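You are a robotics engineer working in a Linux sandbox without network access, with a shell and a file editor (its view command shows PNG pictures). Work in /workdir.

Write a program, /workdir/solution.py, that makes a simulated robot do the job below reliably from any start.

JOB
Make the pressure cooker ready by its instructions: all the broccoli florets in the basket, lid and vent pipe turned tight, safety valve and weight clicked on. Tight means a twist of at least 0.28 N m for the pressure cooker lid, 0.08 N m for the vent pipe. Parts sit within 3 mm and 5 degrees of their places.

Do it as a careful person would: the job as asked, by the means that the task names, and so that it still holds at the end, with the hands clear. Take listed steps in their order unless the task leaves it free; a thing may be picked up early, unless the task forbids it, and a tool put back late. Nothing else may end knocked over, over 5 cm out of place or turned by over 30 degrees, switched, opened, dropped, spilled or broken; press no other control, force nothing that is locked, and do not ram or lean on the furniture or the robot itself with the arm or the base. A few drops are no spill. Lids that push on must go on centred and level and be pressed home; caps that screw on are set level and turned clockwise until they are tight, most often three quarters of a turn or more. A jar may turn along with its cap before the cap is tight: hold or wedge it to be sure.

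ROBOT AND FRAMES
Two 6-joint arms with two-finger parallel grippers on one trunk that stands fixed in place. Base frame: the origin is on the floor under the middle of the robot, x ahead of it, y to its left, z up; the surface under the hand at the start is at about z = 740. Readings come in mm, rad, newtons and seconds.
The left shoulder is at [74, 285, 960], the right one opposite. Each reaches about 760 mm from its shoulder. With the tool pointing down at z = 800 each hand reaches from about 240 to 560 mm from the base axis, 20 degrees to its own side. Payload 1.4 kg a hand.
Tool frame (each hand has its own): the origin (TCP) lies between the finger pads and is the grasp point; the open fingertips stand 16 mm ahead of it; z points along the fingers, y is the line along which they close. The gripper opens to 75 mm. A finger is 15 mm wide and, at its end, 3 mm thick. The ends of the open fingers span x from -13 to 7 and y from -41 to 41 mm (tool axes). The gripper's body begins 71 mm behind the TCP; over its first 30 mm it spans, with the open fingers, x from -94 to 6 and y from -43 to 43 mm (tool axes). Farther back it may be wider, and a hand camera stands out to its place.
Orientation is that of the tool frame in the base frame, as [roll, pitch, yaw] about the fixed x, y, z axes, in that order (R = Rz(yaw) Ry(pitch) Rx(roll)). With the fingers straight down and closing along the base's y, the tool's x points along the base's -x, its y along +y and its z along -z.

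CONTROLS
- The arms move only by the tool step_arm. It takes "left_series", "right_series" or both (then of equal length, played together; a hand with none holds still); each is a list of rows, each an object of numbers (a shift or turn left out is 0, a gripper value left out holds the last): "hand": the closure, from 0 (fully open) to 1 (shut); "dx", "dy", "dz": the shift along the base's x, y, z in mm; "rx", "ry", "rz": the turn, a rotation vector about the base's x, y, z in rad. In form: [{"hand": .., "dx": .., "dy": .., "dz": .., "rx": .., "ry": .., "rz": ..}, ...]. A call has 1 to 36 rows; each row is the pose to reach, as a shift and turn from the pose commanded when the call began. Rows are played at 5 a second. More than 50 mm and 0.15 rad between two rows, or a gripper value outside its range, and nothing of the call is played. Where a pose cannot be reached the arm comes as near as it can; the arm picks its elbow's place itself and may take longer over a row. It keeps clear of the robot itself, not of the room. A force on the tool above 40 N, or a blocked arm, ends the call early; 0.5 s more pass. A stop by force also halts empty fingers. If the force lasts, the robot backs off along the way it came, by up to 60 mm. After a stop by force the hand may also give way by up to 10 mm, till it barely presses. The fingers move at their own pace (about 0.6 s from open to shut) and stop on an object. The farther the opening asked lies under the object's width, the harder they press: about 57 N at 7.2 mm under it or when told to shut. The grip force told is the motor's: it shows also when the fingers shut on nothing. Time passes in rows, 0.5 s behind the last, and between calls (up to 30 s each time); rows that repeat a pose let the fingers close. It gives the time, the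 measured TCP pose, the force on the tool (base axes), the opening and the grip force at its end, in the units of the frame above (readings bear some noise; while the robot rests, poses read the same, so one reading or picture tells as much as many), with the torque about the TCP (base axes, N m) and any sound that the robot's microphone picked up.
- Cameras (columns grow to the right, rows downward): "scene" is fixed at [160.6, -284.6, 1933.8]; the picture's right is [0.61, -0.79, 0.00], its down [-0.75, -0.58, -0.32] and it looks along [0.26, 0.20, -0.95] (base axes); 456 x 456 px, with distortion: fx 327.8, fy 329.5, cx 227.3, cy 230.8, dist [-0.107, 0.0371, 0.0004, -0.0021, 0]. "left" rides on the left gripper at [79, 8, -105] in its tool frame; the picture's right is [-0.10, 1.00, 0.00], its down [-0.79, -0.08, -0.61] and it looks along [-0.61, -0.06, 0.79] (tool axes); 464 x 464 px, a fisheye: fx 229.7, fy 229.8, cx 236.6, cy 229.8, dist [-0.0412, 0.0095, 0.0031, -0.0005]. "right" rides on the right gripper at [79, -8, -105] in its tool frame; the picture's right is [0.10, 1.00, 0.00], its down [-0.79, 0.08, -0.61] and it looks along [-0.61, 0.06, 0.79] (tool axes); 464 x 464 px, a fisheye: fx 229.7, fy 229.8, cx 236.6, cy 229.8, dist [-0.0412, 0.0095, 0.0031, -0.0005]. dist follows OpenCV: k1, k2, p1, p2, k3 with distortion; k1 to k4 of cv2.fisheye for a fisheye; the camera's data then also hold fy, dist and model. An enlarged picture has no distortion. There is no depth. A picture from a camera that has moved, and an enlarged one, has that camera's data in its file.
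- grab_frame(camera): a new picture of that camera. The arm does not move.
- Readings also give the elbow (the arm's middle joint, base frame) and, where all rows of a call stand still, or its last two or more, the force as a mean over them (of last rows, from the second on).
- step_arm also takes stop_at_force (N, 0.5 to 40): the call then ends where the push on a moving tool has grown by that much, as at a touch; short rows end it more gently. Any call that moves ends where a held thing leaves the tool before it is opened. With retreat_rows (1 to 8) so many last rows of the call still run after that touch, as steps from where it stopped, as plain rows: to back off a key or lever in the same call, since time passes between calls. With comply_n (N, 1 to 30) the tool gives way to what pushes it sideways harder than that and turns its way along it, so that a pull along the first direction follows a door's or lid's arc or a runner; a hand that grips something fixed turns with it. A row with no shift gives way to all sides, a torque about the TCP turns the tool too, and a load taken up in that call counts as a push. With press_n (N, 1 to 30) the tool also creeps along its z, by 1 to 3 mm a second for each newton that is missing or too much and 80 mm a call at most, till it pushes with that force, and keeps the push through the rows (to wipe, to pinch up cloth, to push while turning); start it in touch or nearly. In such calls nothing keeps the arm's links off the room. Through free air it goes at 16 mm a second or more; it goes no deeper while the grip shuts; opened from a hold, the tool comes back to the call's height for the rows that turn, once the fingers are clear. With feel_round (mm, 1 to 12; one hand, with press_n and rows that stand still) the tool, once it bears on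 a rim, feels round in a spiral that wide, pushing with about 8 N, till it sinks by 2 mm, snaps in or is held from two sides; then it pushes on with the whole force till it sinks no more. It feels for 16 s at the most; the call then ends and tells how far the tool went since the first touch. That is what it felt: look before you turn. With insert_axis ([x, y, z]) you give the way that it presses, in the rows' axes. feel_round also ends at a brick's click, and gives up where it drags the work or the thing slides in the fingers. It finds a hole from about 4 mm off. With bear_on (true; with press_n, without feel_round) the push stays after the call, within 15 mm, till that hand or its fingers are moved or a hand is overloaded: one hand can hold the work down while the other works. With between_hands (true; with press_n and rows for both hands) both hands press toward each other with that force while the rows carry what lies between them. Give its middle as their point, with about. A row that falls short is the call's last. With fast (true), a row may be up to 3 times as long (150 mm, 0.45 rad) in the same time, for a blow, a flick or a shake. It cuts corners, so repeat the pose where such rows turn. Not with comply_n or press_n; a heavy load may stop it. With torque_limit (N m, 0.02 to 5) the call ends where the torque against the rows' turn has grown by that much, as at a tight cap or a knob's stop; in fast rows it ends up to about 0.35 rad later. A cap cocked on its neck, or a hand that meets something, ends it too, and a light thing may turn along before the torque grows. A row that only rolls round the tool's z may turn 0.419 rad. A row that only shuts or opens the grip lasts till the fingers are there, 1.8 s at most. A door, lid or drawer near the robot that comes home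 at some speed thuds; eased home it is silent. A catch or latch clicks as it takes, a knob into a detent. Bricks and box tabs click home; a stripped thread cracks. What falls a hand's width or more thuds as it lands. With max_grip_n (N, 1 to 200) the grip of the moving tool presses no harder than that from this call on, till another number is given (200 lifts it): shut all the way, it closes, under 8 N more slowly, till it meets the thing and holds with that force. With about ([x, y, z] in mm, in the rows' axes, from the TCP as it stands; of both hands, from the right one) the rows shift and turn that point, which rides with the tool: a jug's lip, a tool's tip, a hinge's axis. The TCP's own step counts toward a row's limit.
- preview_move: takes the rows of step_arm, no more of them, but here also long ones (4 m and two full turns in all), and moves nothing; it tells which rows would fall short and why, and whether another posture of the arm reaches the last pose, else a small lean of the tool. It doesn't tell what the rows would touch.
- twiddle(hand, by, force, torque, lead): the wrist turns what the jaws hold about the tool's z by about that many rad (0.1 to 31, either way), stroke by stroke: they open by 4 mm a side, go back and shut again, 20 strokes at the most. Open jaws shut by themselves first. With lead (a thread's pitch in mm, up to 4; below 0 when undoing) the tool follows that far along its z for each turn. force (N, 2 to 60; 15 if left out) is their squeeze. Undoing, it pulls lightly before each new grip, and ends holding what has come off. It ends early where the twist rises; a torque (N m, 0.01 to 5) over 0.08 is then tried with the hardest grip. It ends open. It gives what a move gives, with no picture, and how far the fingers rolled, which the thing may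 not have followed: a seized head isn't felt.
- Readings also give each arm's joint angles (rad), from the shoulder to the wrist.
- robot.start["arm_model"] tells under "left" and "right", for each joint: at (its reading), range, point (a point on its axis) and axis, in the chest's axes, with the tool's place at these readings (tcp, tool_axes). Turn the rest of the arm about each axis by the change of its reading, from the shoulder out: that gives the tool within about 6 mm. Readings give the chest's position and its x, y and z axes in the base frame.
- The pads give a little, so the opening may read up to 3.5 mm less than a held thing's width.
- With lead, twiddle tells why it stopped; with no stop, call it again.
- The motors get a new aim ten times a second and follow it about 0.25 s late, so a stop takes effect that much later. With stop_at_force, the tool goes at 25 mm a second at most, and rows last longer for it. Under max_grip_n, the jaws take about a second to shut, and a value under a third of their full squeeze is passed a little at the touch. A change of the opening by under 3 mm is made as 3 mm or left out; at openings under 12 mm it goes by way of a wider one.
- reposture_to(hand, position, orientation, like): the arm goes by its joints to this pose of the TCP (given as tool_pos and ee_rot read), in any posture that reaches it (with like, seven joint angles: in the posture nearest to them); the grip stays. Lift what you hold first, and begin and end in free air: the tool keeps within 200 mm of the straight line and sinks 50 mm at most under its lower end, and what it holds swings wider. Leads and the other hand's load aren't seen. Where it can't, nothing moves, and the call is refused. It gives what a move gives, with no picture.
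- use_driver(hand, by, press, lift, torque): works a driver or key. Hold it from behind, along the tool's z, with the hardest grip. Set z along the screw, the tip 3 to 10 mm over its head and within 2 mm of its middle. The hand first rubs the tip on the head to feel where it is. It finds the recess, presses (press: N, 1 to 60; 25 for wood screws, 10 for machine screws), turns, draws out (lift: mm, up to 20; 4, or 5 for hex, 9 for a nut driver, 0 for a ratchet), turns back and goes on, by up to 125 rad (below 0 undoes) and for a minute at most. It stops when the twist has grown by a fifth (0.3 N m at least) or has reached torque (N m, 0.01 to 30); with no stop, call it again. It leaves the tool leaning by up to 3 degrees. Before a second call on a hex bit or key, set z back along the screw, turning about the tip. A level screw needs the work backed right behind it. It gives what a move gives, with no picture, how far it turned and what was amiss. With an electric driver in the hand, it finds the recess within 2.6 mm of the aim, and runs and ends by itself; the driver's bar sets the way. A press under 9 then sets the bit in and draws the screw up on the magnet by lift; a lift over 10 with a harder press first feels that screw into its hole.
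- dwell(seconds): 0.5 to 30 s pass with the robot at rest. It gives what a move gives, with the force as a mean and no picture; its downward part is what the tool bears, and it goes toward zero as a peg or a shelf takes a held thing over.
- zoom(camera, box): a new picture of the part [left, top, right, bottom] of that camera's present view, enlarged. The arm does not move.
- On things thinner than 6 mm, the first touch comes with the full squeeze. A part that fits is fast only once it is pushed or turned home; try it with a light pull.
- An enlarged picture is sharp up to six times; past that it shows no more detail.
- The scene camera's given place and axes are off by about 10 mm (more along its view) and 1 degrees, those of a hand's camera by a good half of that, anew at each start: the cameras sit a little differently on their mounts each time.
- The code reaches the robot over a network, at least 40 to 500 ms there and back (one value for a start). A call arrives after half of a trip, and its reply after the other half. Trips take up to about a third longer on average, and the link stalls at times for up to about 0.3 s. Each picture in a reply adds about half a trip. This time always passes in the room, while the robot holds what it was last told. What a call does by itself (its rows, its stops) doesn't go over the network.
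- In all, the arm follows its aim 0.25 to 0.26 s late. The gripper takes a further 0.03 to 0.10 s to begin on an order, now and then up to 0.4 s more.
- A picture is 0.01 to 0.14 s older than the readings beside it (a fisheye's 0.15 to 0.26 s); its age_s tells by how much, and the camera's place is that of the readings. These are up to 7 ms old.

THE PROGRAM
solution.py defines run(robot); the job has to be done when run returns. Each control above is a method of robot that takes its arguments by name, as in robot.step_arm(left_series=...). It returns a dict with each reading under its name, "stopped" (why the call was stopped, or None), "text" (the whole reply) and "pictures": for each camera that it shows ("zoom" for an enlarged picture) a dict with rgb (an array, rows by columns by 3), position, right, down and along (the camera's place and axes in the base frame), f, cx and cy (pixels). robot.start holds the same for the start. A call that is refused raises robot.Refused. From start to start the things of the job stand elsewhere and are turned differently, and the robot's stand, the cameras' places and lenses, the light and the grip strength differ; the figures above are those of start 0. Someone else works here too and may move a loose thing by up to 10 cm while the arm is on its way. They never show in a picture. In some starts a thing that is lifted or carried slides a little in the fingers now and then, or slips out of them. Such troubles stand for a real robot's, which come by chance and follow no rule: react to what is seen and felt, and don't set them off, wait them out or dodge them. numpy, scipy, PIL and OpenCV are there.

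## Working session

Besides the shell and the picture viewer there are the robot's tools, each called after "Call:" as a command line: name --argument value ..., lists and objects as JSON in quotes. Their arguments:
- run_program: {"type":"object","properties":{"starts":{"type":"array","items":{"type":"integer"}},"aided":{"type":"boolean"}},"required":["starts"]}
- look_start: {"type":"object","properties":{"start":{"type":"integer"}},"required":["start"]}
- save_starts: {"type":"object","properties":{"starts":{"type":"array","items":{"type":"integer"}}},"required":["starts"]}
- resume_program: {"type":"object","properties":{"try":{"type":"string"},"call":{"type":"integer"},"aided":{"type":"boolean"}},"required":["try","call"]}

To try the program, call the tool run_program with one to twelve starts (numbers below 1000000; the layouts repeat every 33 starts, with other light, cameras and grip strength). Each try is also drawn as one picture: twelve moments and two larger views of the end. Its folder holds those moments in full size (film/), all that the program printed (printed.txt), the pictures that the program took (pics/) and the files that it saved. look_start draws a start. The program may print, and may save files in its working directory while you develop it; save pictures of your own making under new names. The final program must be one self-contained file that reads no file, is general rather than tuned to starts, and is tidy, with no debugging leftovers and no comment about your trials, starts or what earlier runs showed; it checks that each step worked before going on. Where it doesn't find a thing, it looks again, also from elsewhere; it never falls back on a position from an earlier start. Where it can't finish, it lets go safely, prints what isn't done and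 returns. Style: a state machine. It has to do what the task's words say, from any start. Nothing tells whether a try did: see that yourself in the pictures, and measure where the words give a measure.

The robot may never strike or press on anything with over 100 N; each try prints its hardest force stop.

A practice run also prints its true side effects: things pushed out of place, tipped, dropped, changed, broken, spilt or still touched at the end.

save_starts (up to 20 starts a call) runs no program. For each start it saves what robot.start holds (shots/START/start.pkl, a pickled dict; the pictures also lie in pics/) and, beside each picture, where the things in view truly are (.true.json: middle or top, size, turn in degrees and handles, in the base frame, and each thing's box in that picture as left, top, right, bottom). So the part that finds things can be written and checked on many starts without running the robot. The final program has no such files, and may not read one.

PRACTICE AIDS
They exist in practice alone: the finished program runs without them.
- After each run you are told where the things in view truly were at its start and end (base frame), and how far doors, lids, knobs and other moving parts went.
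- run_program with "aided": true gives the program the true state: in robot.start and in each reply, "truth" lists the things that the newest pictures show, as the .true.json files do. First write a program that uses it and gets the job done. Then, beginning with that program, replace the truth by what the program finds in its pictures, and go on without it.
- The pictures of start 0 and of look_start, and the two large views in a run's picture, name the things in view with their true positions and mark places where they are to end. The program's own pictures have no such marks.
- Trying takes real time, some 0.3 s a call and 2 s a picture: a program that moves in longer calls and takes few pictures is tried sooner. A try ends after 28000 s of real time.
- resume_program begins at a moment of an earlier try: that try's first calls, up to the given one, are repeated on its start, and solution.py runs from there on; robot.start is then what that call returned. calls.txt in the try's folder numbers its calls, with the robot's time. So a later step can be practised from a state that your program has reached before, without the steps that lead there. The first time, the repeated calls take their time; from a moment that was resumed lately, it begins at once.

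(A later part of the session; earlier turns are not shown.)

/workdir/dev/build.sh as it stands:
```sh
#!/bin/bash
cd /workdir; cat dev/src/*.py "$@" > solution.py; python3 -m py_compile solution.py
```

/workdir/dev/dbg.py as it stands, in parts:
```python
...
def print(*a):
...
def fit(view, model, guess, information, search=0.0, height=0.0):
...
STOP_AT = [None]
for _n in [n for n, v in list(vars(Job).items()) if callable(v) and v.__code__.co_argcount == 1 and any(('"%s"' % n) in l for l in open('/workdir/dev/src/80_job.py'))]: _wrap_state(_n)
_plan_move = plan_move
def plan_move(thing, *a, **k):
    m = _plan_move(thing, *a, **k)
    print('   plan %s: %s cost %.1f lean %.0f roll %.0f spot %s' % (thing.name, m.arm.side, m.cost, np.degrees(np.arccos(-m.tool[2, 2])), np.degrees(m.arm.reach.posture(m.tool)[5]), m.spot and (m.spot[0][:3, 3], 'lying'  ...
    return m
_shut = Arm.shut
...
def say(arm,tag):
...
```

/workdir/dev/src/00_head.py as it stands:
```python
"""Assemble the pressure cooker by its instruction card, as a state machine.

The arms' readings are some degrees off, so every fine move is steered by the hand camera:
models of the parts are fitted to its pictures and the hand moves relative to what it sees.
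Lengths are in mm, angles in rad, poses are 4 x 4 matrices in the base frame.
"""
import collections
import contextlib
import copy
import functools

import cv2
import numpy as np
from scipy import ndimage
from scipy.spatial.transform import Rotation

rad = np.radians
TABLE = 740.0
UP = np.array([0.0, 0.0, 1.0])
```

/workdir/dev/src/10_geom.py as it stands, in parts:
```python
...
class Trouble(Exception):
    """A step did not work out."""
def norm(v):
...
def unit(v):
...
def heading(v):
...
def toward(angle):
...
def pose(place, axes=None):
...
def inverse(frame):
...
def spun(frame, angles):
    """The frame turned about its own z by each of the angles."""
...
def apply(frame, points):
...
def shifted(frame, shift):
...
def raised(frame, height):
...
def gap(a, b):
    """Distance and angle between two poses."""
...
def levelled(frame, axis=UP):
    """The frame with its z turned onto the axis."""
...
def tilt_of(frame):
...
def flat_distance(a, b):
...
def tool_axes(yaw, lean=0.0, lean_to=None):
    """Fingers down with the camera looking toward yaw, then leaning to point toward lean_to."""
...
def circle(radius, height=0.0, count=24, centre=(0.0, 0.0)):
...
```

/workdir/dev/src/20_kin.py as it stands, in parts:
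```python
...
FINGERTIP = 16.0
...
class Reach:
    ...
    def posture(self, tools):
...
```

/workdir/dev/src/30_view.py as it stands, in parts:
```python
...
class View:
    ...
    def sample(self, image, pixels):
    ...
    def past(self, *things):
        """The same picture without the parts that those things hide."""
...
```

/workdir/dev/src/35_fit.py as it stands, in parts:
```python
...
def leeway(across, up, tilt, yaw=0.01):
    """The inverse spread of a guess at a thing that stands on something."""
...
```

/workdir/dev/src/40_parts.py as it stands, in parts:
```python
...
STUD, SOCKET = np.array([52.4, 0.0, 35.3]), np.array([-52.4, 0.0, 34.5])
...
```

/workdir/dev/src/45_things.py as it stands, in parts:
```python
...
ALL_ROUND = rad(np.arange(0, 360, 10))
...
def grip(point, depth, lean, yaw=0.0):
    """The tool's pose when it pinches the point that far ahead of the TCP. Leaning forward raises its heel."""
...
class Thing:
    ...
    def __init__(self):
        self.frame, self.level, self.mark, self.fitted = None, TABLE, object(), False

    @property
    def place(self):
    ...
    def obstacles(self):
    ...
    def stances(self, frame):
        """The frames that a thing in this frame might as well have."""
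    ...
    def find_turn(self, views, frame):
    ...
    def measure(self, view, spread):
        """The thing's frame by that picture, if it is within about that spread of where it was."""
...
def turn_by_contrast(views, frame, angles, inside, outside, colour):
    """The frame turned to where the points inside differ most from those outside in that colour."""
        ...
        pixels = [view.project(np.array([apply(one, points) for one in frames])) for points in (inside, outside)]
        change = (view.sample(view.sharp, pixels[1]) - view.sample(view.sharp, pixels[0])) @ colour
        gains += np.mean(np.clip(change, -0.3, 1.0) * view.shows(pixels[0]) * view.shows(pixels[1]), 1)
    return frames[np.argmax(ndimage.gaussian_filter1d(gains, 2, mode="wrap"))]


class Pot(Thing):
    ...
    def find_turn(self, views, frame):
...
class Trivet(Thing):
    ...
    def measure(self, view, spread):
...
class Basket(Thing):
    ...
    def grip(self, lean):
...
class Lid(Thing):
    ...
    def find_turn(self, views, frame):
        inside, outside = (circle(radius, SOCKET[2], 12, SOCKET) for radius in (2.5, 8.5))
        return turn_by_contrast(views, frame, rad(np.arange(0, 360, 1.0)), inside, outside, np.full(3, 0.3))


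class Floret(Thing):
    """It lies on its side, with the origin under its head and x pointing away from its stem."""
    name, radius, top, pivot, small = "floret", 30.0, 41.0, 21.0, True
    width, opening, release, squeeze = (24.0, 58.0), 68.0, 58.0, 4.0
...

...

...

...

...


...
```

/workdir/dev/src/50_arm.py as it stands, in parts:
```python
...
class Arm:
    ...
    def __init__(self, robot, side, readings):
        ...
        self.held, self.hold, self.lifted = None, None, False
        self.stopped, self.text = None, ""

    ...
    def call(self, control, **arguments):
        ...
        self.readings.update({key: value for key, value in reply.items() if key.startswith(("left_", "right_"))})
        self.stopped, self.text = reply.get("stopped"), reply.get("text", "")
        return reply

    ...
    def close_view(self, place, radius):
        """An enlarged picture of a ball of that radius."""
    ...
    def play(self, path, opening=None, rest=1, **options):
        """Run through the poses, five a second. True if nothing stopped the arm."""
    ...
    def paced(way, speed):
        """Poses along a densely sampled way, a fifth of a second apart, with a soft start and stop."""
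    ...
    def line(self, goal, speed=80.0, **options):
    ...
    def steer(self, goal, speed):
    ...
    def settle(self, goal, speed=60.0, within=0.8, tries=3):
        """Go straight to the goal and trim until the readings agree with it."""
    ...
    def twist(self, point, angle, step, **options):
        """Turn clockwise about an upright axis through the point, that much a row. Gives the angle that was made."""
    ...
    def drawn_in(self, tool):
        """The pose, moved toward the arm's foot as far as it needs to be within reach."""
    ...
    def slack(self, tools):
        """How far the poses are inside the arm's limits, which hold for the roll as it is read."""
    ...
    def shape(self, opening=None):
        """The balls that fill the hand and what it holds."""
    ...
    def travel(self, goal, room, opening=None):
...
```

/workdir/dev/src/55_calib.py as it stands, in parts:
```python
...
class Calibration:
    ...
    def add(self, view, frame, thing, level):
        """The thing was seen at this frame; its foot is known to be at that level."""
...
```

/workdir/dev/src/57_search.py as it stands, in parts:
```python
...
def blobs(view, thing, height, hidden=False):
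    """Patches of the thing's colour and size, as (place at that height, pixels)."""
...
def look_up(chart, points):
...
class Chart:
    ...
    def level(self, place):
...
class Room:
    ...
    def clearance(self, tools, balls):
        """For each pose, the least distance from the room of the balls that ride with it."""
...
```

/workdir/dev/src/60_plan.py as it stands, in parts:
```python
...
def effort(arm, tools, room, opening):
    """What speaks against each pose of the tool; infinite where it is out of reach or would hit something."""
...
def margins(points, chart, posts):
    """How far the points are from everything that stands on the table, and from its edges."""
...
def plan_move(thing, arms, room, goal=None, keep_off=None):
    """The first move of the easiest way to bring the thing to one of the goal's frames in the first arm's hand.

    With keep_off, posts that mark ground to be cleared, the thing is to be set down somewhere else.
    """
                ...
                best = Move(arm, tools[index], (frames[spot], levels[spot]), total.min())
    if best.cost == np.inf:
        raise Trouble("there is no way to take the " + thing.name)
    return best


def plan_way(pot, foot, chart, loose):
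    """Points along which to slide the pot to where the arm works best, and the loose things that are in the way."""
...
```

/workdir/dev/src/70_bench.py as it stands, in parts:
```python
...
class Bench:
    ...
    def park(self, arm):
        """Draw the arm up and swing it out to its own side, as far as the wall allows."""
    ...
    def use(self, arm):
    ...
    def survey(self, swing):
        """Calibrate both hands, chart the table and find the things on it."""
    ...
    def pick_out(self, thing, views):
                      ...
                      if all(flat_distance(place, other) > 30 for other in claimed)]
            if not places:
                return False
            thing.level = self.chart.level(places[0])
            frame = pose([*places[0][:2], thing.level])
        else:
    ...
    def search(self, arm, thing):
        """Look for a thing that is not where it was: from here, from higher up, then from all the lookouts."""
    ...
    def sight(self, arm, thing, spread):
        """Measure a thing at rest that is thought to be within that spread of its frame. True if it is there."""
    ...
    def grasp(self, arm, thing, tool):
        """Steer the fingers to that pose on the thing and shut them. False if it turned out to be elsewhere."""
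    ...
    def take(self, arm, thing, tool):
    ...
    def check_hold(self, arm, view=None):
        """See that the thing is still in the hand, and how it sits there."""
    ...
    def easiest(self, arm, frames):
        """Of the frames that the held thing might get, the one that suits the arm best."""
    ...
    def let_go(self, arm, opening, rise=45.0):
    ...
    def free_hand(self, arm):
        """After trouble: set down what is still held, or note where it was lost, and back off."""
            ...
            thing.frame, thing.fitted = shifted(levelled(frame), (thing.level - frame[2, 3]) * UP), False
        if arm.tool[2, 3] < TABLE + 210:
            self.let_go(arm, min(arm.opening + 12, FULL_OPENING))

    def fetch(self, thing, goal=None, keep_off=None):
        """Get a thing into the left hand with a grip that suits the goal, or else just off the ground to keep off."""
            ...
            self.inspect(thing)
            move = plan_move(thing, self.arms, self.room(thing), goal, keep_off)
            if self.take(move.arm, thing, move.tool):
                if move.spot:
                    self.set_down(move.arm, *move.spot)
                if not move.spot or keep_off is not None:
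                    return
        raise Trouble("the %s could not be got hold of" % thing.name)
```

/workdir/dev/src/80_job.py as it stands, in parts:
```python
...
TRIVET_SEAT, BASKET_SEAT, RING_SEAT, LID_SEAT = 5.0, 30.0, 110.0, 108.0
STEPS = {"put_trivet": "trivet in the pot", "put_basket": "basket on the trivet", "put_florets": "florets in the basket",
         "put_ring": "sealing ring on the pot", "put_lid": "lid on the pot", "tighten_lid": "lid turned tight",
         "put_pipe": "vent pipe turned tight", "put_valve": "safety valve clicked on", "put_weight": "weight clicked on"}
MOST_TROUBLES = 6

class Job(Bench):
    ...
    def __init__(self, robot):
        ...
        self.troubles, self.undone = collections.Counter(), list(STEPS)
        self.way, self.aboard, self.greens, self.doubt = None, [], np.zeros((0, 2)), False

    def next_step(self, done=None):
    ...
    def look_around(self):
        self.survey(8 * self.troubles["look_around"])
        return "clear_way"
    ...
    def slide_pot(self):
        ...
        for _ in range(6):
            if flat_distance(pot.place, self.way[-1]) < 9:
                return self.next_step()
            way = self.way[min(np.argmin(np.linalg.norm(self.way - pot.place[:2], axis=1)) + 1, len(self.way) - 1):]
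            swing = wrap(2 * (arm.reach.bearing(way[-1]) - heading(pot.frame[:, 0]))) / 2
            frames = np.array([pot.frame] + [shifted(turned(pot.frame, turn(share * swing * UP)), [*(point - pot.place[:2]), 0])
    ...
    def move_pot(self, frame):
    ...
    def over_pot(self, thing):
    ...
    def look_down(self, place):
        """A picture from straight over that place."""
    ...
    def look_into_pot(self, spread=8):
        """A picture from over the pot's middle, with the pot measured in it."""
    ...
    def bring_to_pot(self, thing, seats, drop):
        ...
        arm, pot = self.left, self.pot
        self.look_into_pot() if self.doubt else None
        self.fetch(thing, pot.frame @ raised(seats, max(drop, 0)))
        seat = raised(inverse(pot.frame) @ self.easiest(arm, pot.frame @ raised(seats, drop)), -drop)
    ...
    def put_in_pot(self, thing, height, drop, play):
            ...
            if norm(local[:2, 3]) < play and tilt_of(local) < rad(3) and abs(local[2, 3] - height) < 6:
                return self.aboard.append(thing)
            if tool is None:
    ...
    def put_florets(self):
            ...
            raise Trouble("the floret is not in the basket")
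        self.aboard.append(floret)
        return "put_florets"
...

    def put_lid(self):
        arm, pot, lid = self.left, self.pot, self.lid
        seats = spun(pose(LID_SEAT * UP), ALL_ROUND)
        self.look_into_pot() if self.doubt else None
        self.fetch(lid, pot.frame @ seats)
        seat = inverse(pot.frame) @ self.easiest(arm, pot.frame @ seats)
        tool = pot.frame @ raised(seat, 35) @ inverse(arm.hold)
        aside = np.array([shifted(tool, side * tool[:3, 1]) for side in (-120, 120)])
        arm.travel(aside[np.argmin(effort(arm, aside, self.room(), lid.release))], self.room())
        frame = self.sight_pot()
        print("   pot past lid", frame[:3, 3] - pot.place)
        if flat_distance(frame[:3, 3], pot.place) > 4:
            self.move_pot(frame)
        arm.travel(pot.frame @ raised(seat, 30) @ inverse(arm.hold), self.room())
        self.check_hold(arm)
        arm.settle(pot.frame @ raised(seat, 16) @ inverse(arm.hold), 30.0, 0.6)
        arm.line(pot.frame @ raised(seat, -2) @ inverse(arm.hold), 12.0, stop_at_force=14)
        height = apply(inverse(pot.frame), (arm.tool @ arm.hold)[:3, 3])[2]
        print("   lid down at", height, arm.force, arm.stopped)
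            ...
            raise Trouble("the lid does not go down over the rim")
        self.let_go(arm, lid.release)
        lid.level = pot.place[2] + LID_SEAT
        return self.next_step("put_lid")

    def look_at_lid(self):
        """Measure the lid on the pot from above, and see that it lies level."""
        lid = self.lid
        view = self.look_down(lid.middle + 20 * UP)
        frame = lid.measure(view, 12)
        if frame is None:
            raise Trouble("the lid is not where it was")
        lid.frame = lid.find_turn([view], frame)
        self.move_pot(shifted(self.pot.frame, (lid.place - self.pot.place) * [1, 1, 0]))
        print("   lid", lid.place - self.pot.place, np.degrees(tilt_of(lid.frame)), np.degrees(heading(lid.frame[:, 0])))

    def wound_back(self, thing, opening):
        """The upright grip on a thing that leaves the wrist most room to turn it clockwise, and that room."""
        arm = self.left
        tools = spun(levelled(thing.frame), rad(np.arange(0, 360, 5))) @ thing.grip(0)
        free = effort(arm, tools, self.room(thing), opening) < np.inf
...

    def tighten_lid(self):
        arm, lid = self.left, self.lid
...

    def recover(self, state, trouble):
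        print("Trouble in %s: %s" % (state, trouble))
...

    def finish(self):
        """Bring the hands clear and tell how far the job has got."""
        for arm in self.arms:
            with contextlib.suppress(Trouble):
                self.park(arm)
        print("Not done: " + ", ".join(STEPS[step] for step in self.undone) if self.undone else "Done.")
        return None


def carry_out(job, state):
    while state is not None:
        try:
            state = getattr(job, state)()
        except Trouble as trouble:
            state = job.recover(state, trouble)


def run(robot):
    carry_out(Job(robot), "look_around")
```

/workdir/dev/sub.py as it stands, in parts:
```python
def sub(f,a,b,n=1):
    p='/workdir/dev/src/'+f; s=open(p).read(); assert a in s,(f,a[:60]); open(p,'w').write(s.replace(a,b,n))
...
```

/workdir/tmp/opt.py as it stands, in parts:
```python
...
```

```bash
cd /workdir
cat > tmp/ed.py <<'E'
import sys; sys.path.insert(0,'/workdir/dev')
from sub import *
sub('45_things.py','''        change = (view.sample(view.sharp, pixels[1]) - view.sample(view.sharp, pixels[0])) @ colour
''','''        change = np.sum((view.sample(view.sharp, pixels[1]) - view.sample(view.sharp, pixels[0])) * colour, -1)
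''')
between('45_things.py','''        inside, outside = (circle(radius, SOCKET''','\n\nclass Floret','''        """By the socket: its dark hole, or the red valve in it."""
        inside, outside = (np.vstack([circle(hole, SOCKET[2], 12, SOCKET), circle(cap, 46, 12, SOCKET)])
                           for hole, cap in ((2.5, 4), (8.5, 17)))
        colours = np.repeat([(0.3, 0.3, 0.3), (-1.2, 1.2, 0)], 12, 0)
        return turn_by_contrast(views, frame, rad(np.arange(0, 360, 1.0)), inside, outside, colours)
''')
sub('45_things.py','self.frame, self.level, self.mark, self.fitted = None, TABLE, object(), False','self.frame, self.level, self.mark, self.fitted = None, TABLE, object(), False\n        self.wound, self.clicked = 0.0, False')
sub('50_arm.py','self.stopped, self.text = None, ""','self.stopped, self.clicks = None, 0')
sub('50_arm.py','''        self.stopped, self.text = reply.get("stopped"), reply.get("text", "")
''','''        self.stopped = reply.get("stopped")
        self.clicks += len(re.findall("heard:.*(?:snap|click)", reply.get("text", "")))
''')
sub('00_head.py','import functools\n','import functools\nimport re\n')
sub('60_plan.py','''def plan_way(''','''def plan_pull(lid, arm, room):
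    """Where to press shut fingertips on a lid that is out of reach, and the shift that brings it within reach."""
    bearing = arm.reach.bearing(lid.place)
    shifts = np.array([-length * toward(bearing + rad(angle)) for length in range(40, 171, 15) for angle in range(-50, 51, 10)])
    ways = lid.place + np.linspace(0, 1, 6)[:, None, None] * shifts
    spare = np.minimum(margins(ways, room.chart, room.posts), look_up(room.chart.board, ways)) - lid.radius
    spare = np.min(spare + np.maximum(12 - spare[0], 0), 0)
    grips = (lid.stances(lid.frame)[:, None] @ np.array([one for one, _, _ in lid.grips()])).reshape(-1, 4, 4)
    taking = np.array([effort(arm, pose(shift) @ grips, room, lid.opening).min() for shift in shifts])
    cost = np.minimum(taking, 60 + shifts @ toward(bearing) / 10) + np.linalg.norm(shifts, axis=1) / 40
    shift = shifts[np.argmin(cost + np.maximum(25 - spare, 0) / 4 + np.where(spare > 6, 0, 200))]
    touch = lid.place + 58 * unit(unit(shift) - toward(bearing)) + 26 * UP
    tools = np.array([pose(touch, tool_axes(bearing + rad(roll), rad(lean), bearing)) @ pose(-FINGERTIP * UP)
                      for lean in range(35, 70, 5) for roll in (0, 60, -60, 90, -90)])
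    cost = sum(effort(arm, pose(share * shift) @ tools, room, 0.0) for share in (0, 0.5, 1))
    if cost.min() == np.inf:
        raise Trouble("the lid is out of reach")
    return tools[cost.argmin()], shift


def plan_way(''')
sub('70_bench.py','''    def fetch(self''','''    def pull_nearer(self, lid):
        """Slide the lid toward the left arm under the shut fingertips."""
        arm = self.left
        tool, shift = plan_pull(lid, arm, self.room(lid))
        self.use(arm)
        arm.travel(arm.drawn_in(raised(tool, 55)), self.room(), 0.0)
        before = lid.place
        if not self.sight(arm, lid, 20):
            return self.search(arm, lid)
        if flat_distance(lid.place, before) < 25:
            tool = shifted(tool, lid.place - before)
            arm.settle(raised(tool, 12), 40.0, 1.5)
            arm.line(tool, 20.0)
            arm.play([arm.tool] * 6 + arm.paced([arm.tool, shifted(arm.tool, shift)], 35.0), press_n=7, insert_axis=[0, 0, -1])
            say(arm, "pulled")
            lid.frame = shifted(lid.frame, (arm.tool[:3, 3] - tool[:3, 3]) * [1, 1, 0])
            arm.line(arm.drawn_in(raised(arm.tool, 55)), 50.0)
            if not self.sight(arm, lid, 25):
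                self.search(arm, lid)

    def fetch(self''')
sub('70_bench.py','''            move = plan_move(thing, self.arms, self.room(thing), goal, keep_off)
            if self.take(''','''            move = plan_move(thing, self.arms, self.room(thing), goal, keep_off)
            if move is None and thing is self.lid:
                self.pull_nearer(thing)
            elif move is None:
                raise Trouble("there is no way to take the " + thing.name)
            elif self.take(''')
sub('60_plan.py','''    if best.cost == np.inf:
        raise Trouble("there is no way to take the " + thing.name)
    return best
''','''    return best if best.cost < np.inf else None
''')
sub('60_plan.py','''in the first arm's hand.

''','''in the first arm's hand,
    or None if there is no way.

''')
between('80_job.py','    def look_at_lid(self):','    def wound_back(','''    def look_at_lid(self):
        """Measure the lid on the pot from above."""
        lid = self.lid
        for _ in range(3):
            view = self.look_down(lid.middle + 20 * UP)
            frame = lid.measure(view, 12)
            if frame is not None:
                lid.frame = lid.find_turn([view], frame)
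                self.move_pot(shifted(self.pot.frame, (lid.place - self.pot.place) * [1, 1, 0]))
                print("   lid", lid.place - self.pot.place, np.degrees(tilt_of(lid.frame)), np.degrees(heading(lid.frame[:, 0])))
                return
            self.search(self.left, lid)
        raise Trouble("the lid cannot be made out")

''')
between('80_job.py','    def tighten_lid(self):','    def recover(','''    def tighten(self, thing, torques, press, step, least_turn):
        """Turn a thing clockwise, stroke by stroke, until it twice resists with the stroke's torque."""
        arm = self.left
        for torque in torques:
            tool, room = self.wound_back(thing, thing.opening)
            if not self.grasp(arm, thing, tool):
                raise Trouble("the %s is not where it was" % thing.name)
            made = arm.twist(thing.place, room - rad(15), step, press_n=press, torque_limit=torque)
            thing.wound += made
            print("   twisted", np.degrees(made), np.degrees(room), np.degrees(thing.wound))
            if "torque" in str(arm.stopped):
                made = arm.twist(thing.place, rad(15), rad(1.5), press_n=press, torque_limit=torque * (1 if thing.wound > least_turn else 1.4))
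                thing.wound += made
                print("   again", np.degrees(made))
            tight = "torque" in str(arm.stopped)
            self.let_go(arm, thing.release, 30)
            if tight:
                return
        raise Trouble("the %s does not get tight" % thing.name)

    def tighten_lid(self):
        self.look_at_lid()
        if tilt_of(self.lid.frame) > rad(2.5):
            self.undone.insert(0, "put_lid")
            raise Trouble("the lid lies askew")
        self.tighten(self.lid, (0.45, 0.45, 0.36, 0.36), 28, rad(4), rad(50))
        self.look_at_lid()
        return self.next_step("tighten_lid")

    def sight_lid(self, *covers):
        frame = self.lid.measure(self.left.view().past(*covers), 8)
        if frame is None:
            raise Trouble("the lid is not where it was")
        self.lid.frame = frame

    def line_up(self, thing, mark, edges, mouth):
        """Hold a fitting over the mouth of its seat, by pictures that show both it and a mark on the lid.

        Mark and mouth are frames on the lid. Gives the fitting's frame at the mouth.
        """
        arm, lid = self.left, self.lid
        arm.travel(lid.frame @ raised(mouth, 19) @ inverse(arm.hold), self.room())
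        thing.frame = arm.tool @ arm.hold
        self.sight_lid(thing)
        for _ in range(6):
            view = arm.close_view(apply(lid.frame @ mouth, 14 * UP), 30)
            self.check_hold(arm, view)
            found = fit(view.past(thing), edges, lid.frame @ mark, leeway(2.5, 0.4, 0.004, 0.15), 3)
            if found.score > 0.3 and found.seen > 0.3:
                swing = heading(apply(inverse(lid.frame), found.place)) - heading(mark[:3, 3])
                lid.frame = spun(lid.frame, [swing])[0]
                lid.frame = shifted(lid.frame, found.place - (lid.frame @ mark)[:3, 3])
            miss = inverse(lid.frame @ mouth) @ thing.frame
            print("   miss", miss[:3, 3], np.degrees(miss[:2, 2]), round(found.score, 2))
            if norm(miss[:2, 3]) < 0.7 and tilt_of(miss) < rad(1.5):
                break
            arm.steer(lid.frame @ raised(mouth, 15) @ inverse(arm.hold), 20.0)
        return lid.frame @ mouth

    def put_on_lid(self, thing, mark, edges, mouth, depth):
        """Fetch a fitting and slide it that deep onto its seat, of which the mouth is a point on the lid."""
        arm, lid = self.left, self.lid
        mouths = spun(pose(mouth), ALL_ROUND)
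        self.fetch(thing, lid.frame @ raised(mouths, -depth))
        mouth = raised(inverse(lid.frame) @ self.easiest(arm, lid.frame @ raised(mouths, -depth)), depth)
        for attempt in range(4):
            goal = self.line_up(thing, mark, edges, mouth)
            arm.settle(raised(goal, 3) @ inverse(arm.hold), 20.0, 0.6, 2)
            if attempt:
                arm.line(goal @ inverse(arm.hold), 10.0)
                arm.play([arm.tool] * 3, press_n=8, feel_round=3)
            else:
                arm.line(raised(goal, -depth) @ inverse(arm.hold), 10.0, stop_at_force=12)
            thing.frame = arm.tool @ arm.hold
            self.sight_lid(thing)
            self.check_hold(arm)
            local = apply(inverse(lid.frame @ mouth), thing.place)
            say(arm, "on lid %s" % local)
            if local[2] < -depth / 2 and norm(local[:2]) < 3:
                return self.let_go(arm, thing.release, 30)
            arm.line(raised(arm.tool, 15), 20.0)
        raise Trouble("the %s does not go onto its seat" % thing.name)

    def sits_on_lid(self, thing, seat, above):
        """Whether a look from close by shows the fitting upright on that point of the lid, or up to so much above."""
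        arm, lid = self.left, self.lid
        if not self.over_pot(thing):
            return False
        axes = levelled(thing.frame)[:3, :3]
        thing.frame = pose(apply(lid.frame, seat), axes)
        tools = spun(thing.frame, ALL_ROUND) @ thing.grip(0)
        cost = effort(arm, tools, self.room(thing), thing.opening) + [3 * gap(tool, arm.tool)[1] for tool in tools]
        arm.travel(raised(tools[cost.argmin()], 30), self.room(), thing.opening)
        self.sight_lid()
        thing.frame = pose(apply(lid.frame, seat + above / 2 * UP), axes)
        view = arm.close_view(thing.middle, 30)
        found = max((fit(view, thing.edges, frame, leeway(1.5, 1 + above / 2, 0.02, 0.2), 4, thing.pivot)
                     for frame in spun(thing.frame, rad([0, 20, 40]))), key=lambda one: one.score)
        local = apply(inverse(lid.frame), found.place) - seat
        print("   sits", thing.name, local, np.degrees(tilt_of(found.frame)), round(found.score, 2))
        sits = found.score > thing.least_score and norm(local[:2]) < 3 and -3.5 < local[2] < above + 2.5
        thing.frame, thing.level, thing.fitted = found.frame if sits else None, found.place[2], sits
        return sits

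    def put_pipe(self):
        if not self.sits_on_lid(self.pipe, PIPE_SEAT, 5):
            self.pipe.wound = 0.0
            self.put_on_lid(self.pipe, pose(STUD), stud_edges, STUD, 5.3)
            return "put_pipe"
        self.tighten(self.pipe, [0.12] * 12, 5, rad(8), 4 * np.pi)
        self.look_at_lid()
        if not self.sits_on_lid(self.pipe, PIPE_SEAT, 0):
            raise Trouble("the vent pipe is not screwed down")
        return self.next_step("put_pipe")

    def click_on(self, thing, seat):
        """Press a fitting home with the shut fingertips, and listen for its click."""
        arm = self.left
        tools = spun(levelled(thing.frame), ALL_ROUND) @ grip([1, 0, thing.top], FINGERTIP, 0)
        cost = effort(arm, tools, self.room(thing), 0.0) + [3 * gap(tool, arm.tool)[1] for tool in tools]
        tool, clicks = tools[cost.argmin()], arm.clicks
        arm.travel(raised(tool, 14), self.room(), 0.0)
        arm.settle(raised(tool, 4), 20.0, 0.7)
        arm.line(tool, 10.0)
        for force in (20, 30, 30):
            arm.play([arm.tool] * 12, press_n=force)
            say(arm, "pressed")
            if arm.clicks > clicks:
                thing.clicked = True
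                break
        arm.line(raised(tool, 15), 20.0)
        if not self.sits_on_lid(thing, seat, 0) or not thing.clicked:
            raise Trouble("the %s has not clicked on" % thing.name)

    def put_valve(self):
        if not self.sits_on_lid(self.valve, VALVE_SEAT, 3):
            self.valve.clicked = False
            self.put_on_lid(self.valve, pose(SOCKET), socket_edges, SOCKET, 4.5)
            return "put_valve"
        self.click_on(self.valve, VALVE_SEAT)
        return self.next_step("put_valve")

    def put_weight(self):
        if not self.sits_on_lid(self.weight, WEIGHT_SEAT, 4):
            self.weight.clicked = False
            mark = pose(PIPE_SEAT, levelled(inverse(self.lid.frame) @ self.pipe.frame)[:3, :3])
            self.put_on_lid(self.weight, mark, pipe_edges, PIPE_SEAT + self.pipe.top * UP, 13.0)
            return "put_weight"
        self.click_on(self.weight, WEIGHT_SEAT)
        return self.next_step("put_weight")

''')
sub('80_job.py','STEPS = {','PIPE_SEAT, VALVE_SEAT, WEIGHT_SEAT = STUD - 9.5 * UP, SOCKET - 7 * UP, STUD + 6 * UP\nSTEPS = {')
E
python3 tmp/ed.py; python3 - <<'E'
p='/workdir/dev/dbg.py'; s=open(p).read()
s=s.replace("    m = _plan_move(thing, *a, **k)\n","    m = _plan_move(thing, *a, **k)\n    if m is None: print('   plan', thing.name, None); return m\n")
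open(p,'w').write(s)
E
cat tmp/t11.py
```

```text
import sys; sys.path.insert(0,'dev'); sys.path.insert(0,'tmp')
from t10 import *
ims=[]
for k in S:
    L,arms,V,big=world(k); TT=truths(L); pot,lid,basket,trivet,ring=big
    C=Chart(V,big[:4],ring.place); A=[arms['left'],arms['right']]
    small=[]
    for cls,n in ((Valve,1),(Pipe,1),(Weight,1),(Floret,3)):
        tr=[t for kk,t in TT.items() if kk[0]==cls.name.split()[-1]]
        for t in tr[:n]:
            th=cls(); th.level=C.level(t['centre']); th.frame=pose([*t['centre'][:2],th.level],turn(rad(t['yaw']+90)*UP))
            if cls is Pipe: th.frame=th.lying_frames(th.place,36)[int(round((t['yaw']-90)/10))%36]
            small.append(th)
    things=big+small
    room=lambda *w: Room(C,[t.obstacles() for t in things if t not in w])
    t0=time.time()
    way,block=plan_way(pot,A[0].reach.foot,C,things[1:])
    print(k,'W',way[-1],round(A[0].reach.distance(way[-1])),[b.name for b in block],'%.1fs'%(time.time()-t0))
    im=np.full(C.board.shape+(3,),255,np.uint8); im[C.inside>0]=(200,150,100); im[C.board<0]=(255,255,200); im[C.low<0]=(255,200,0); im[C.card<0]=(120,120,120)
    px=lambda p: tuple(int(q) for q in ((np.array(p[:2])-GRID[0,0])/CELL)[::-1])
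    def draw(t,col):
        for x,y,i,o,top in t.obstacles(): cv2.circle(im,px((x,y)),int(o/CELL),col,1)
    for t in things: draw(t,(0,0,0))
    for p in way: cv2.circle(im,px(p),1,(255,0,0),-1)
    off=np.array([[*p,SOLID,95,0] for p in way]+[[*way[-1],SOLID,140,0]])
    def desc(m): 
        p=m.arm.reach.posture(m.tool); return '%s cost %.1f lean %.0f roll %.0f spot %s'%(m.arm.side,m.cost,np.degrees(np.arccos(-m.tool[2,2])),np.degrees(p[5]),None if m.spot is None else (m.spot[0][:3,3].round(),is_lying(m.spot[0])))
    for b in block:
        t0=time.time()
        try:
            m=plan_move(b,A,room(b),None,off); print('   park',b.name,desc(m),'%.1fs'%(time.time()-t0)); b.frame,b.level=m.spot; draw(b,(0,0,255))
        except Trouble as e: print('   park',e)
    pot.frame=pose([*way[-1],TABLE],turn(A[0].reach.bearing(way[-1])*UP)); draw(pot,(255,0,0))
    for t,z,r in [(trivet,5,0),(basket,30,0)]+[(f,33,38) for f in small[3:]]+[(ring,112,0),(lid,110,0),(small[1],136,52),(small[0],140,52),(small[2],155,52)]:
        goal=spun(pot.frame@pose([r,0,z]),ALL_ROUND)
        if t.name=='floret': goal=spun(pot.frame,ALL_ROUND)@pose([-30,0,z])
        out=[]; t0=time.time()
        try:
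            for n in range(4):
                m=plan_move(t,A,room(t),goal); out.append(desc(m))
                if m.spot is None: break
                t.frame,t.level=m.spot; draw(t,(0,120,0))
        except Trouble as e: out.append(str(e))
        print('   ',t.name,' | '.join(out),'%.1fs'%(time.time()-t0))
        t.frame=shifted(goal[0],[0,0,-200*(t.name=='floret')])
    ims.append(im[::-1,::-1])
cv2.imwrite('tmp/a.png',np.vstack([np.hstack(ims[i:i+2]) for i in range(0,len(ims),2)])[...,::-1])
```

```bash
cd /workdir; cat > tmp/ed.py <<'E'
import sys; sys.path.insert(0,'/workdir/dev')
from sub import *
sub('80_job.py','self.way, self.aboard, self.greens, self.doubt = None, [], np.zeros((0, 2)), False','self.way, self.aboard, self.greens = None, set(), np.zeros((0, 2))')
sub('80_job.py','        self.look_into_pot() if self.doubt else None\n','',2)
sub('80_job.py','return self.aboard.append(thing)','return self.aboard.add(thing)')
sub('80_job.py','self.aboard.append(floret)','self.aboard.add(floret)')
sub('80_job.py','''    def put_lid(self):
        arm, pot, lid = self.left, self.pot, self.lid
''','''    def put_lid(self):
        if not self.over_pot(self.lid):
            self.lower_lid()
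        before = self.pot.frame
        self.lid.level = before[2, 3] + LID_SEAT
        self.lid.frame = shifted(self.lid.frame, (self.lid.level - self.lid.place[2]) * UP)
        self.look_at_lid()
        local = inverse(before) @ self.lid.frame
        if norm(local[:2, 3]) < 6 and local[2, 3] < LID_SEAT + 4.5 and tilt_of(local) < rad(2.5):
            return self.next_step("put_lid")
        self.move_pot(before)
        self.fetch(self.lid, keep_off=self.pot.obstacles())
        self.undone.insert(0, "put_ring")
        raise Trouble("the lid lay askew")

    def lower_lid(self):
        arm, pot, lid = self.left, self.pot, self.lid
''')
sub('80_job.py','''        self.let_go(arm, lid.release)
        lid.level = pot.place[2] + LID_SEAT
        return self.next_step("put_lid")
''','''        self.let_go(arm, lid.release)
''')
between('80_job.py','''        self.look_at_lid()
        if tilt_of(self.lid.frame) > rad(2.5):''','        self.tighten(self.lid','')
sub('80_job.py','raised(tools[cost.argmin()], 30), self.room(), thing.opening','raised(tools[cost.argmin()], 36), self.room(), thing.opening')
sub('80_job.py','''        thing.frame, thing.level, thing.fitted = found.frame if sits else None, found.place[2], sits
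''','''        if sits:
            thing.frame, thing.level, thing.fitted = found.frame, found.place[2], True
        elif not thing.clicked and thing.wound < np.pi:
            thing.frame, thing.fitted = None, False
''')
sub('80_job.py','''        if not self.sits_on_lid(self.pipe, PIPE_SEAT, 5):
''','''        if not self.sits_on_lid(self.pipe, PIPE_SEAT, 5) and self.pipe.wound < np.pi:
''')
sub('80_job.py','''VALVE_SEAT, 3):
            self.valve.clicked = False
''','''VALVE_SEAT, 3) and not self.valve.clicked:
''')
sub('80_job.py','''WEIGHT_SEAT, 4):
            self.weight.clicked = False
''','''WEIGHT_SEAT, 4) and not self.weight.clicked:
''')
sub('80_job.py','''        for force in (20, 30, 30):
            arm.play([arm.tool] * 12, press_n=force)
            say(arm, "pressed")
            if arm.clicks > clicks:
                thing.clicked = True
                break
''','''        for force in (20, 30, 30):
            arm.play([arm.tool] * 12, press_n=force)
            say(arm, "pressed")
            thing.clicked |= arm.clicks > clicks
            if thing.clicked:
                break
''')
sub('80_job.py','''        mouths = spun(pose(mouth), ALL_ROUND)
        self.fetch(thing, lid.frame @ raised(mouths, -depth))
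''','''        mouths = spun(pose(mouth), ALL_ROUND)
        self.fetch(thing, lid.frame @ raised(mouths, -depth))
        clicks = arm.clicks
''')
sub('80_job.py','''                return self.let_go(arm, thing.release, 30)
''','''                thing.clicked = arm.clicks > clicks
                return self.let_go(arm, thing.release, 30)
''')
between('80_job.py','    def recover(','    def finish(','''    def recover(self):
        """Free the hands, see where the pot is now, and take up the work again."""
        for arm in self.arms:
            self.free_hand(arm)
        if self.chart is None:
            return "look_around"
        if "put_lid" not in self.undone:
            self.look_at_lid()
        elif not self.over_pot(self.lid):
            if self.way is None or flat_distance(self.pot.place, self.way[-1]) < 120:
                self.look_into_pot() if self.way is not None else None
            if self.way is None or "put_ring" in self.undone and flat_distance(self.pot.place, self.way[-1]) > 25:
                return "clear_way"
        return self.next_step()

''')
between('80_job.py','def carry_out(','def run(','''def carry_out(job, state):
    while state is not None:
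        try:
            state = getattr(job, state)()
        except Trouble as trouble:
            print("Trouble: %s." % trouble)
            job.troubles[job.next_step()] += 1
            state = "recover" if job.troubles[job.next_step()] < MOST_TROUBLES else "finish"


''')
between('80_job.py','            if self.way is None or flat','        return self.next_step()\n\n    def finish','''            if not self.pot_placed:
                return "clear_way"
            self.look_into_pot()
            if "put_ring" in self.undone and flat_distance(self.pot.place, self.way[-1]) > 25:
                return "clear_way"
''')
sub('80_job.py','self.way, self.aboard, self.greens = None, set(), np.zeros((0, 2))','self.way, self.pot_placed, self.aboard, self.greens = None, False, set(), np.zeros((0, 2))')
sub('80_job.py','''            if flat_distance(pot.place, self.way[-1]) < 9:
''','''            self.pot_placed = flat_distance(pot.place, self.way[-1]) < 12
            if self.pot_placed:
''')
sub('80_job.py','self.survey(8 * self.troubles["look_around"])','self.survey((0, 8, -8)[sum(self.troubles.values()) % 3])')
sub('80_job.py','''            with contextlib.suppress(Trouble):
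                self.park(arm)''','''            with contextlib.suppress(Trouble):
                self.free_hand(arm)
            with contextlib.suppress(Trouble):
                self.park(arm)''')
sub('80_job.py','MOST_TROUBLES = 6','MOST_TROUBLES = 8')
sub('70_bench.py','''        if arm.tool[2, 3] < TABLE + 210:
''','''        if arm.held or self.room().clearance(arm.tool[None], arm.shape())[0] < 20:
''')
sub('70_bench.py','''            if not places:
                return False
            thing.level = self.chart.level(places[0])
''','''            levels = [self.chart.level(place) for place in places]
            if not places and self.lid.frame is not None:
                levels = [self.lid.place[2] + 25]
                places = [place for view in views for place, _ in blobs(view, thing, levels[0] + thing.pivot)
                          if 28 < flat_distance(place, self.lid.place) < 85 and norm(place - view.eye) < 350]
            if not places:
                return False
            thing.level = levels[0]
''')
E
python3 tmp/ed.py; python3 - <<'E'
p='/workdir/tmp/t11.py'; s=open(p).read()
s=s.replace("m=plan_move(t,A,room(t),goal); out.append(desc(m))","""m=plan_move(t,A,room(t),goal)
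                if m is None and t is lid:
                    T,sh=plan_pull(t,A[0],room(t)); out.append('pull %s lean %.0f roll %.0f slack %.0f'%(sh.round(),np.degrees(np.arccos(-T[2,2])),np.degrees(A[0].reach.posture(T)[5]),A[0].slack(T))); t.frame=shifted(t.frame,sh); continue
                if m is None: raise Trouble('NO WAY')
                out.append(desc(m))""")
s=s.replace("print('   ',t.name,' | '.join(out),'%.1fs'%(time.time()-t0))","if t is lid or 'NO' in ''.join(out) or len(out)>2: print('   ',t.name,' | '.join(out),'%.1fs'%(time.time()-t0))")
open(p,'w').write(s)
E
python3 tmp/t11.py 2>&1 | cut -c1-260
```

```text
0 W [406. 234.] 352 ['trivet', 'safety valve'] 0.1s
   park trivet left cost 7.9 lean 4 roll -9 spot (array([355., 546., 740.]), np.False_) 0.0s
   park safety valve left cost 7.0 lean 0 roll 3 spot (array([418., 429., 740.]), np.False_) 1.3s
    lid left cost 2.8 lean 20 roll 0 spot None 0.0s
    vent pipe right cost 26.2 lean 0 roll 10 spot (array([348., -37., 756.]), np.True_) | right cost 16.1 lean 45 roll 3 spot (array([337., -48., 748.]), np.False_) | left cost 0.7 lean 0 roll 1 spot None 5.6s
2 W [406. 390.] 358 ['trivet'] 0.0s
   park trivet left cost 10.6 lean 16 roll -28 spot (array([472., 645., 740.]), np.False_) 0.0s
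    lid pull [-49. -25.  -0.] lean 35 roll 58 slack 23 | left cost 6.4 lean 45 roll 6 spot None 0.6s
3 W [406. 384.] 356 ['trivet'] 0.0s
   park trivet left cost 8.3 lean 4 roll -23 spot (array([373., 654., 740.]), np.False_) 0.0s
    lid left cost 6.8 lean 45 roll 26 spot None 0.0s
4 W [370. 288.] 310 ['trivet'] 0.0s
   park trivet left cost 8.0 lean 4 roll -12 spot (array([373., 555., 740.]), np.False_) 0.1s
    lid left cost 7.6 lean 52 roll 3 spot None 0.0s
5 W [418. 288.] 358 ['lid', 'trivet'] 0.0s
   park lid left cost 7.8 lean 0 roll 68 spot (array([427., 564., 740.]), np.False_) 0.1s
   park trivet left cost 18.9 lean 16 roll -2 spot (array([598., 420., 740.]), np.False_) 0.0s
    lid left cost 0.0 lean 0 roll 4 spot None 0.0s
    vent pipe right cost 27.2 lean 0 roll 96 spot (array([330.,  -1., 756.]), np.True_) | right cost 16.2 lean 45 roll -3 spot (array([319., -12., 748.]), np.False_) | left cost 0.8 lean 0 roll 0 spot None 6.2s
6 W [418. 348.] 361 ['trivet'] 0.0s
   park trivet left cost 7.9 lean 4 roll -5 spot (array([418., 609., 740.]), np.False_) 0.0s
    lid left cost 11.0 lean 52 roll -1 spot None 0.2s
    vent pipe right cost 27.6 lean 0 roll -28 spot (array([420.,  31., 756.]), np.True_) | left cost 16.4 lean 45 roll -8 spot (array([409.,  87., 748.]), np.False_) | left cost 0.9 lean 0 roll 1 spot None 4.4s
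10 W [424. 174.] 385 [] 0.1s
    lid left cost 0.7 lean 0 roll -70 spot None 0.1s
11 W [424. 300.] 364 ['trivet'] 0.0s
   park trivet left cost 8.4 lean 4 roll -31 spot (array([463., 582., 740.]), np.False_) 0.0s
    lid pull [-83. -18.  -0.] lean 55 roll -58 slack 29 | left cost 7.3 lean 52 roll 3 spot None 0.3s
    vent pipe right cost 27.8 lean 0 roll 21 spot (array([447.,  22., 756.]), np.True_) | left cost 16.7 lean 45 roll -9 spot (array([436.,  78., 748.]), np.False_) | left cost 0.9 lean 0 roll 1 spot None 3.9s
```

```bash
cd /workdir && ls dev dev/src && wc -l dev/src/*.py && cat dev/mk.sh
```

```text
dev:
base.py
build.sh
cam.py
dbg.py
e1.py
e2.py
e3.py
e4.py
e5.py
e6.py
fingercal.py
geo.py
ld.py
mk.sh
mont.py
plot.py
prof.py
see.py
src
sub.py

dev/src:
00_head.py
10_geom.py
20_kin.py
30_view.py
35_fit.py
40_parts.py
45_things.py
50_arm.py
55_calib.py
57_search.py
60_plan.py
70_bench.py
80_job.py
    20 dev/src/00_head.py
   115 dev/src/10_geom.py
    98 dev/src/20_kin.py
    94 dev/src/30_view.py
   191 dev/src/35_fit.py
    78 dev/src/40_parts.py
   305 dev/src/45_things.py
   222 dev/src/50_arm.py
    54 dev/src/55_calib.py
   203 dev/src/57_search.py
   128 dev/src/60_plan.py
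   279 dev/src/70_bench.py
   455 dev/src/80_job.py
  2242 total
#!/bin/bash
# mk.sh [stop_state|-] [resume pickle] : development build
cd /workdir; { [ -n "$1" ] && [ "$1" != - ] && echo "STOP_AT[0]='$1'"; [ -n "$2" ] && echo "RESUME[0]='$(realpath $2)'"; true; } > tmp/opt.py
dev/build.sh dev/dbg.py tmp/opt.py $3
```

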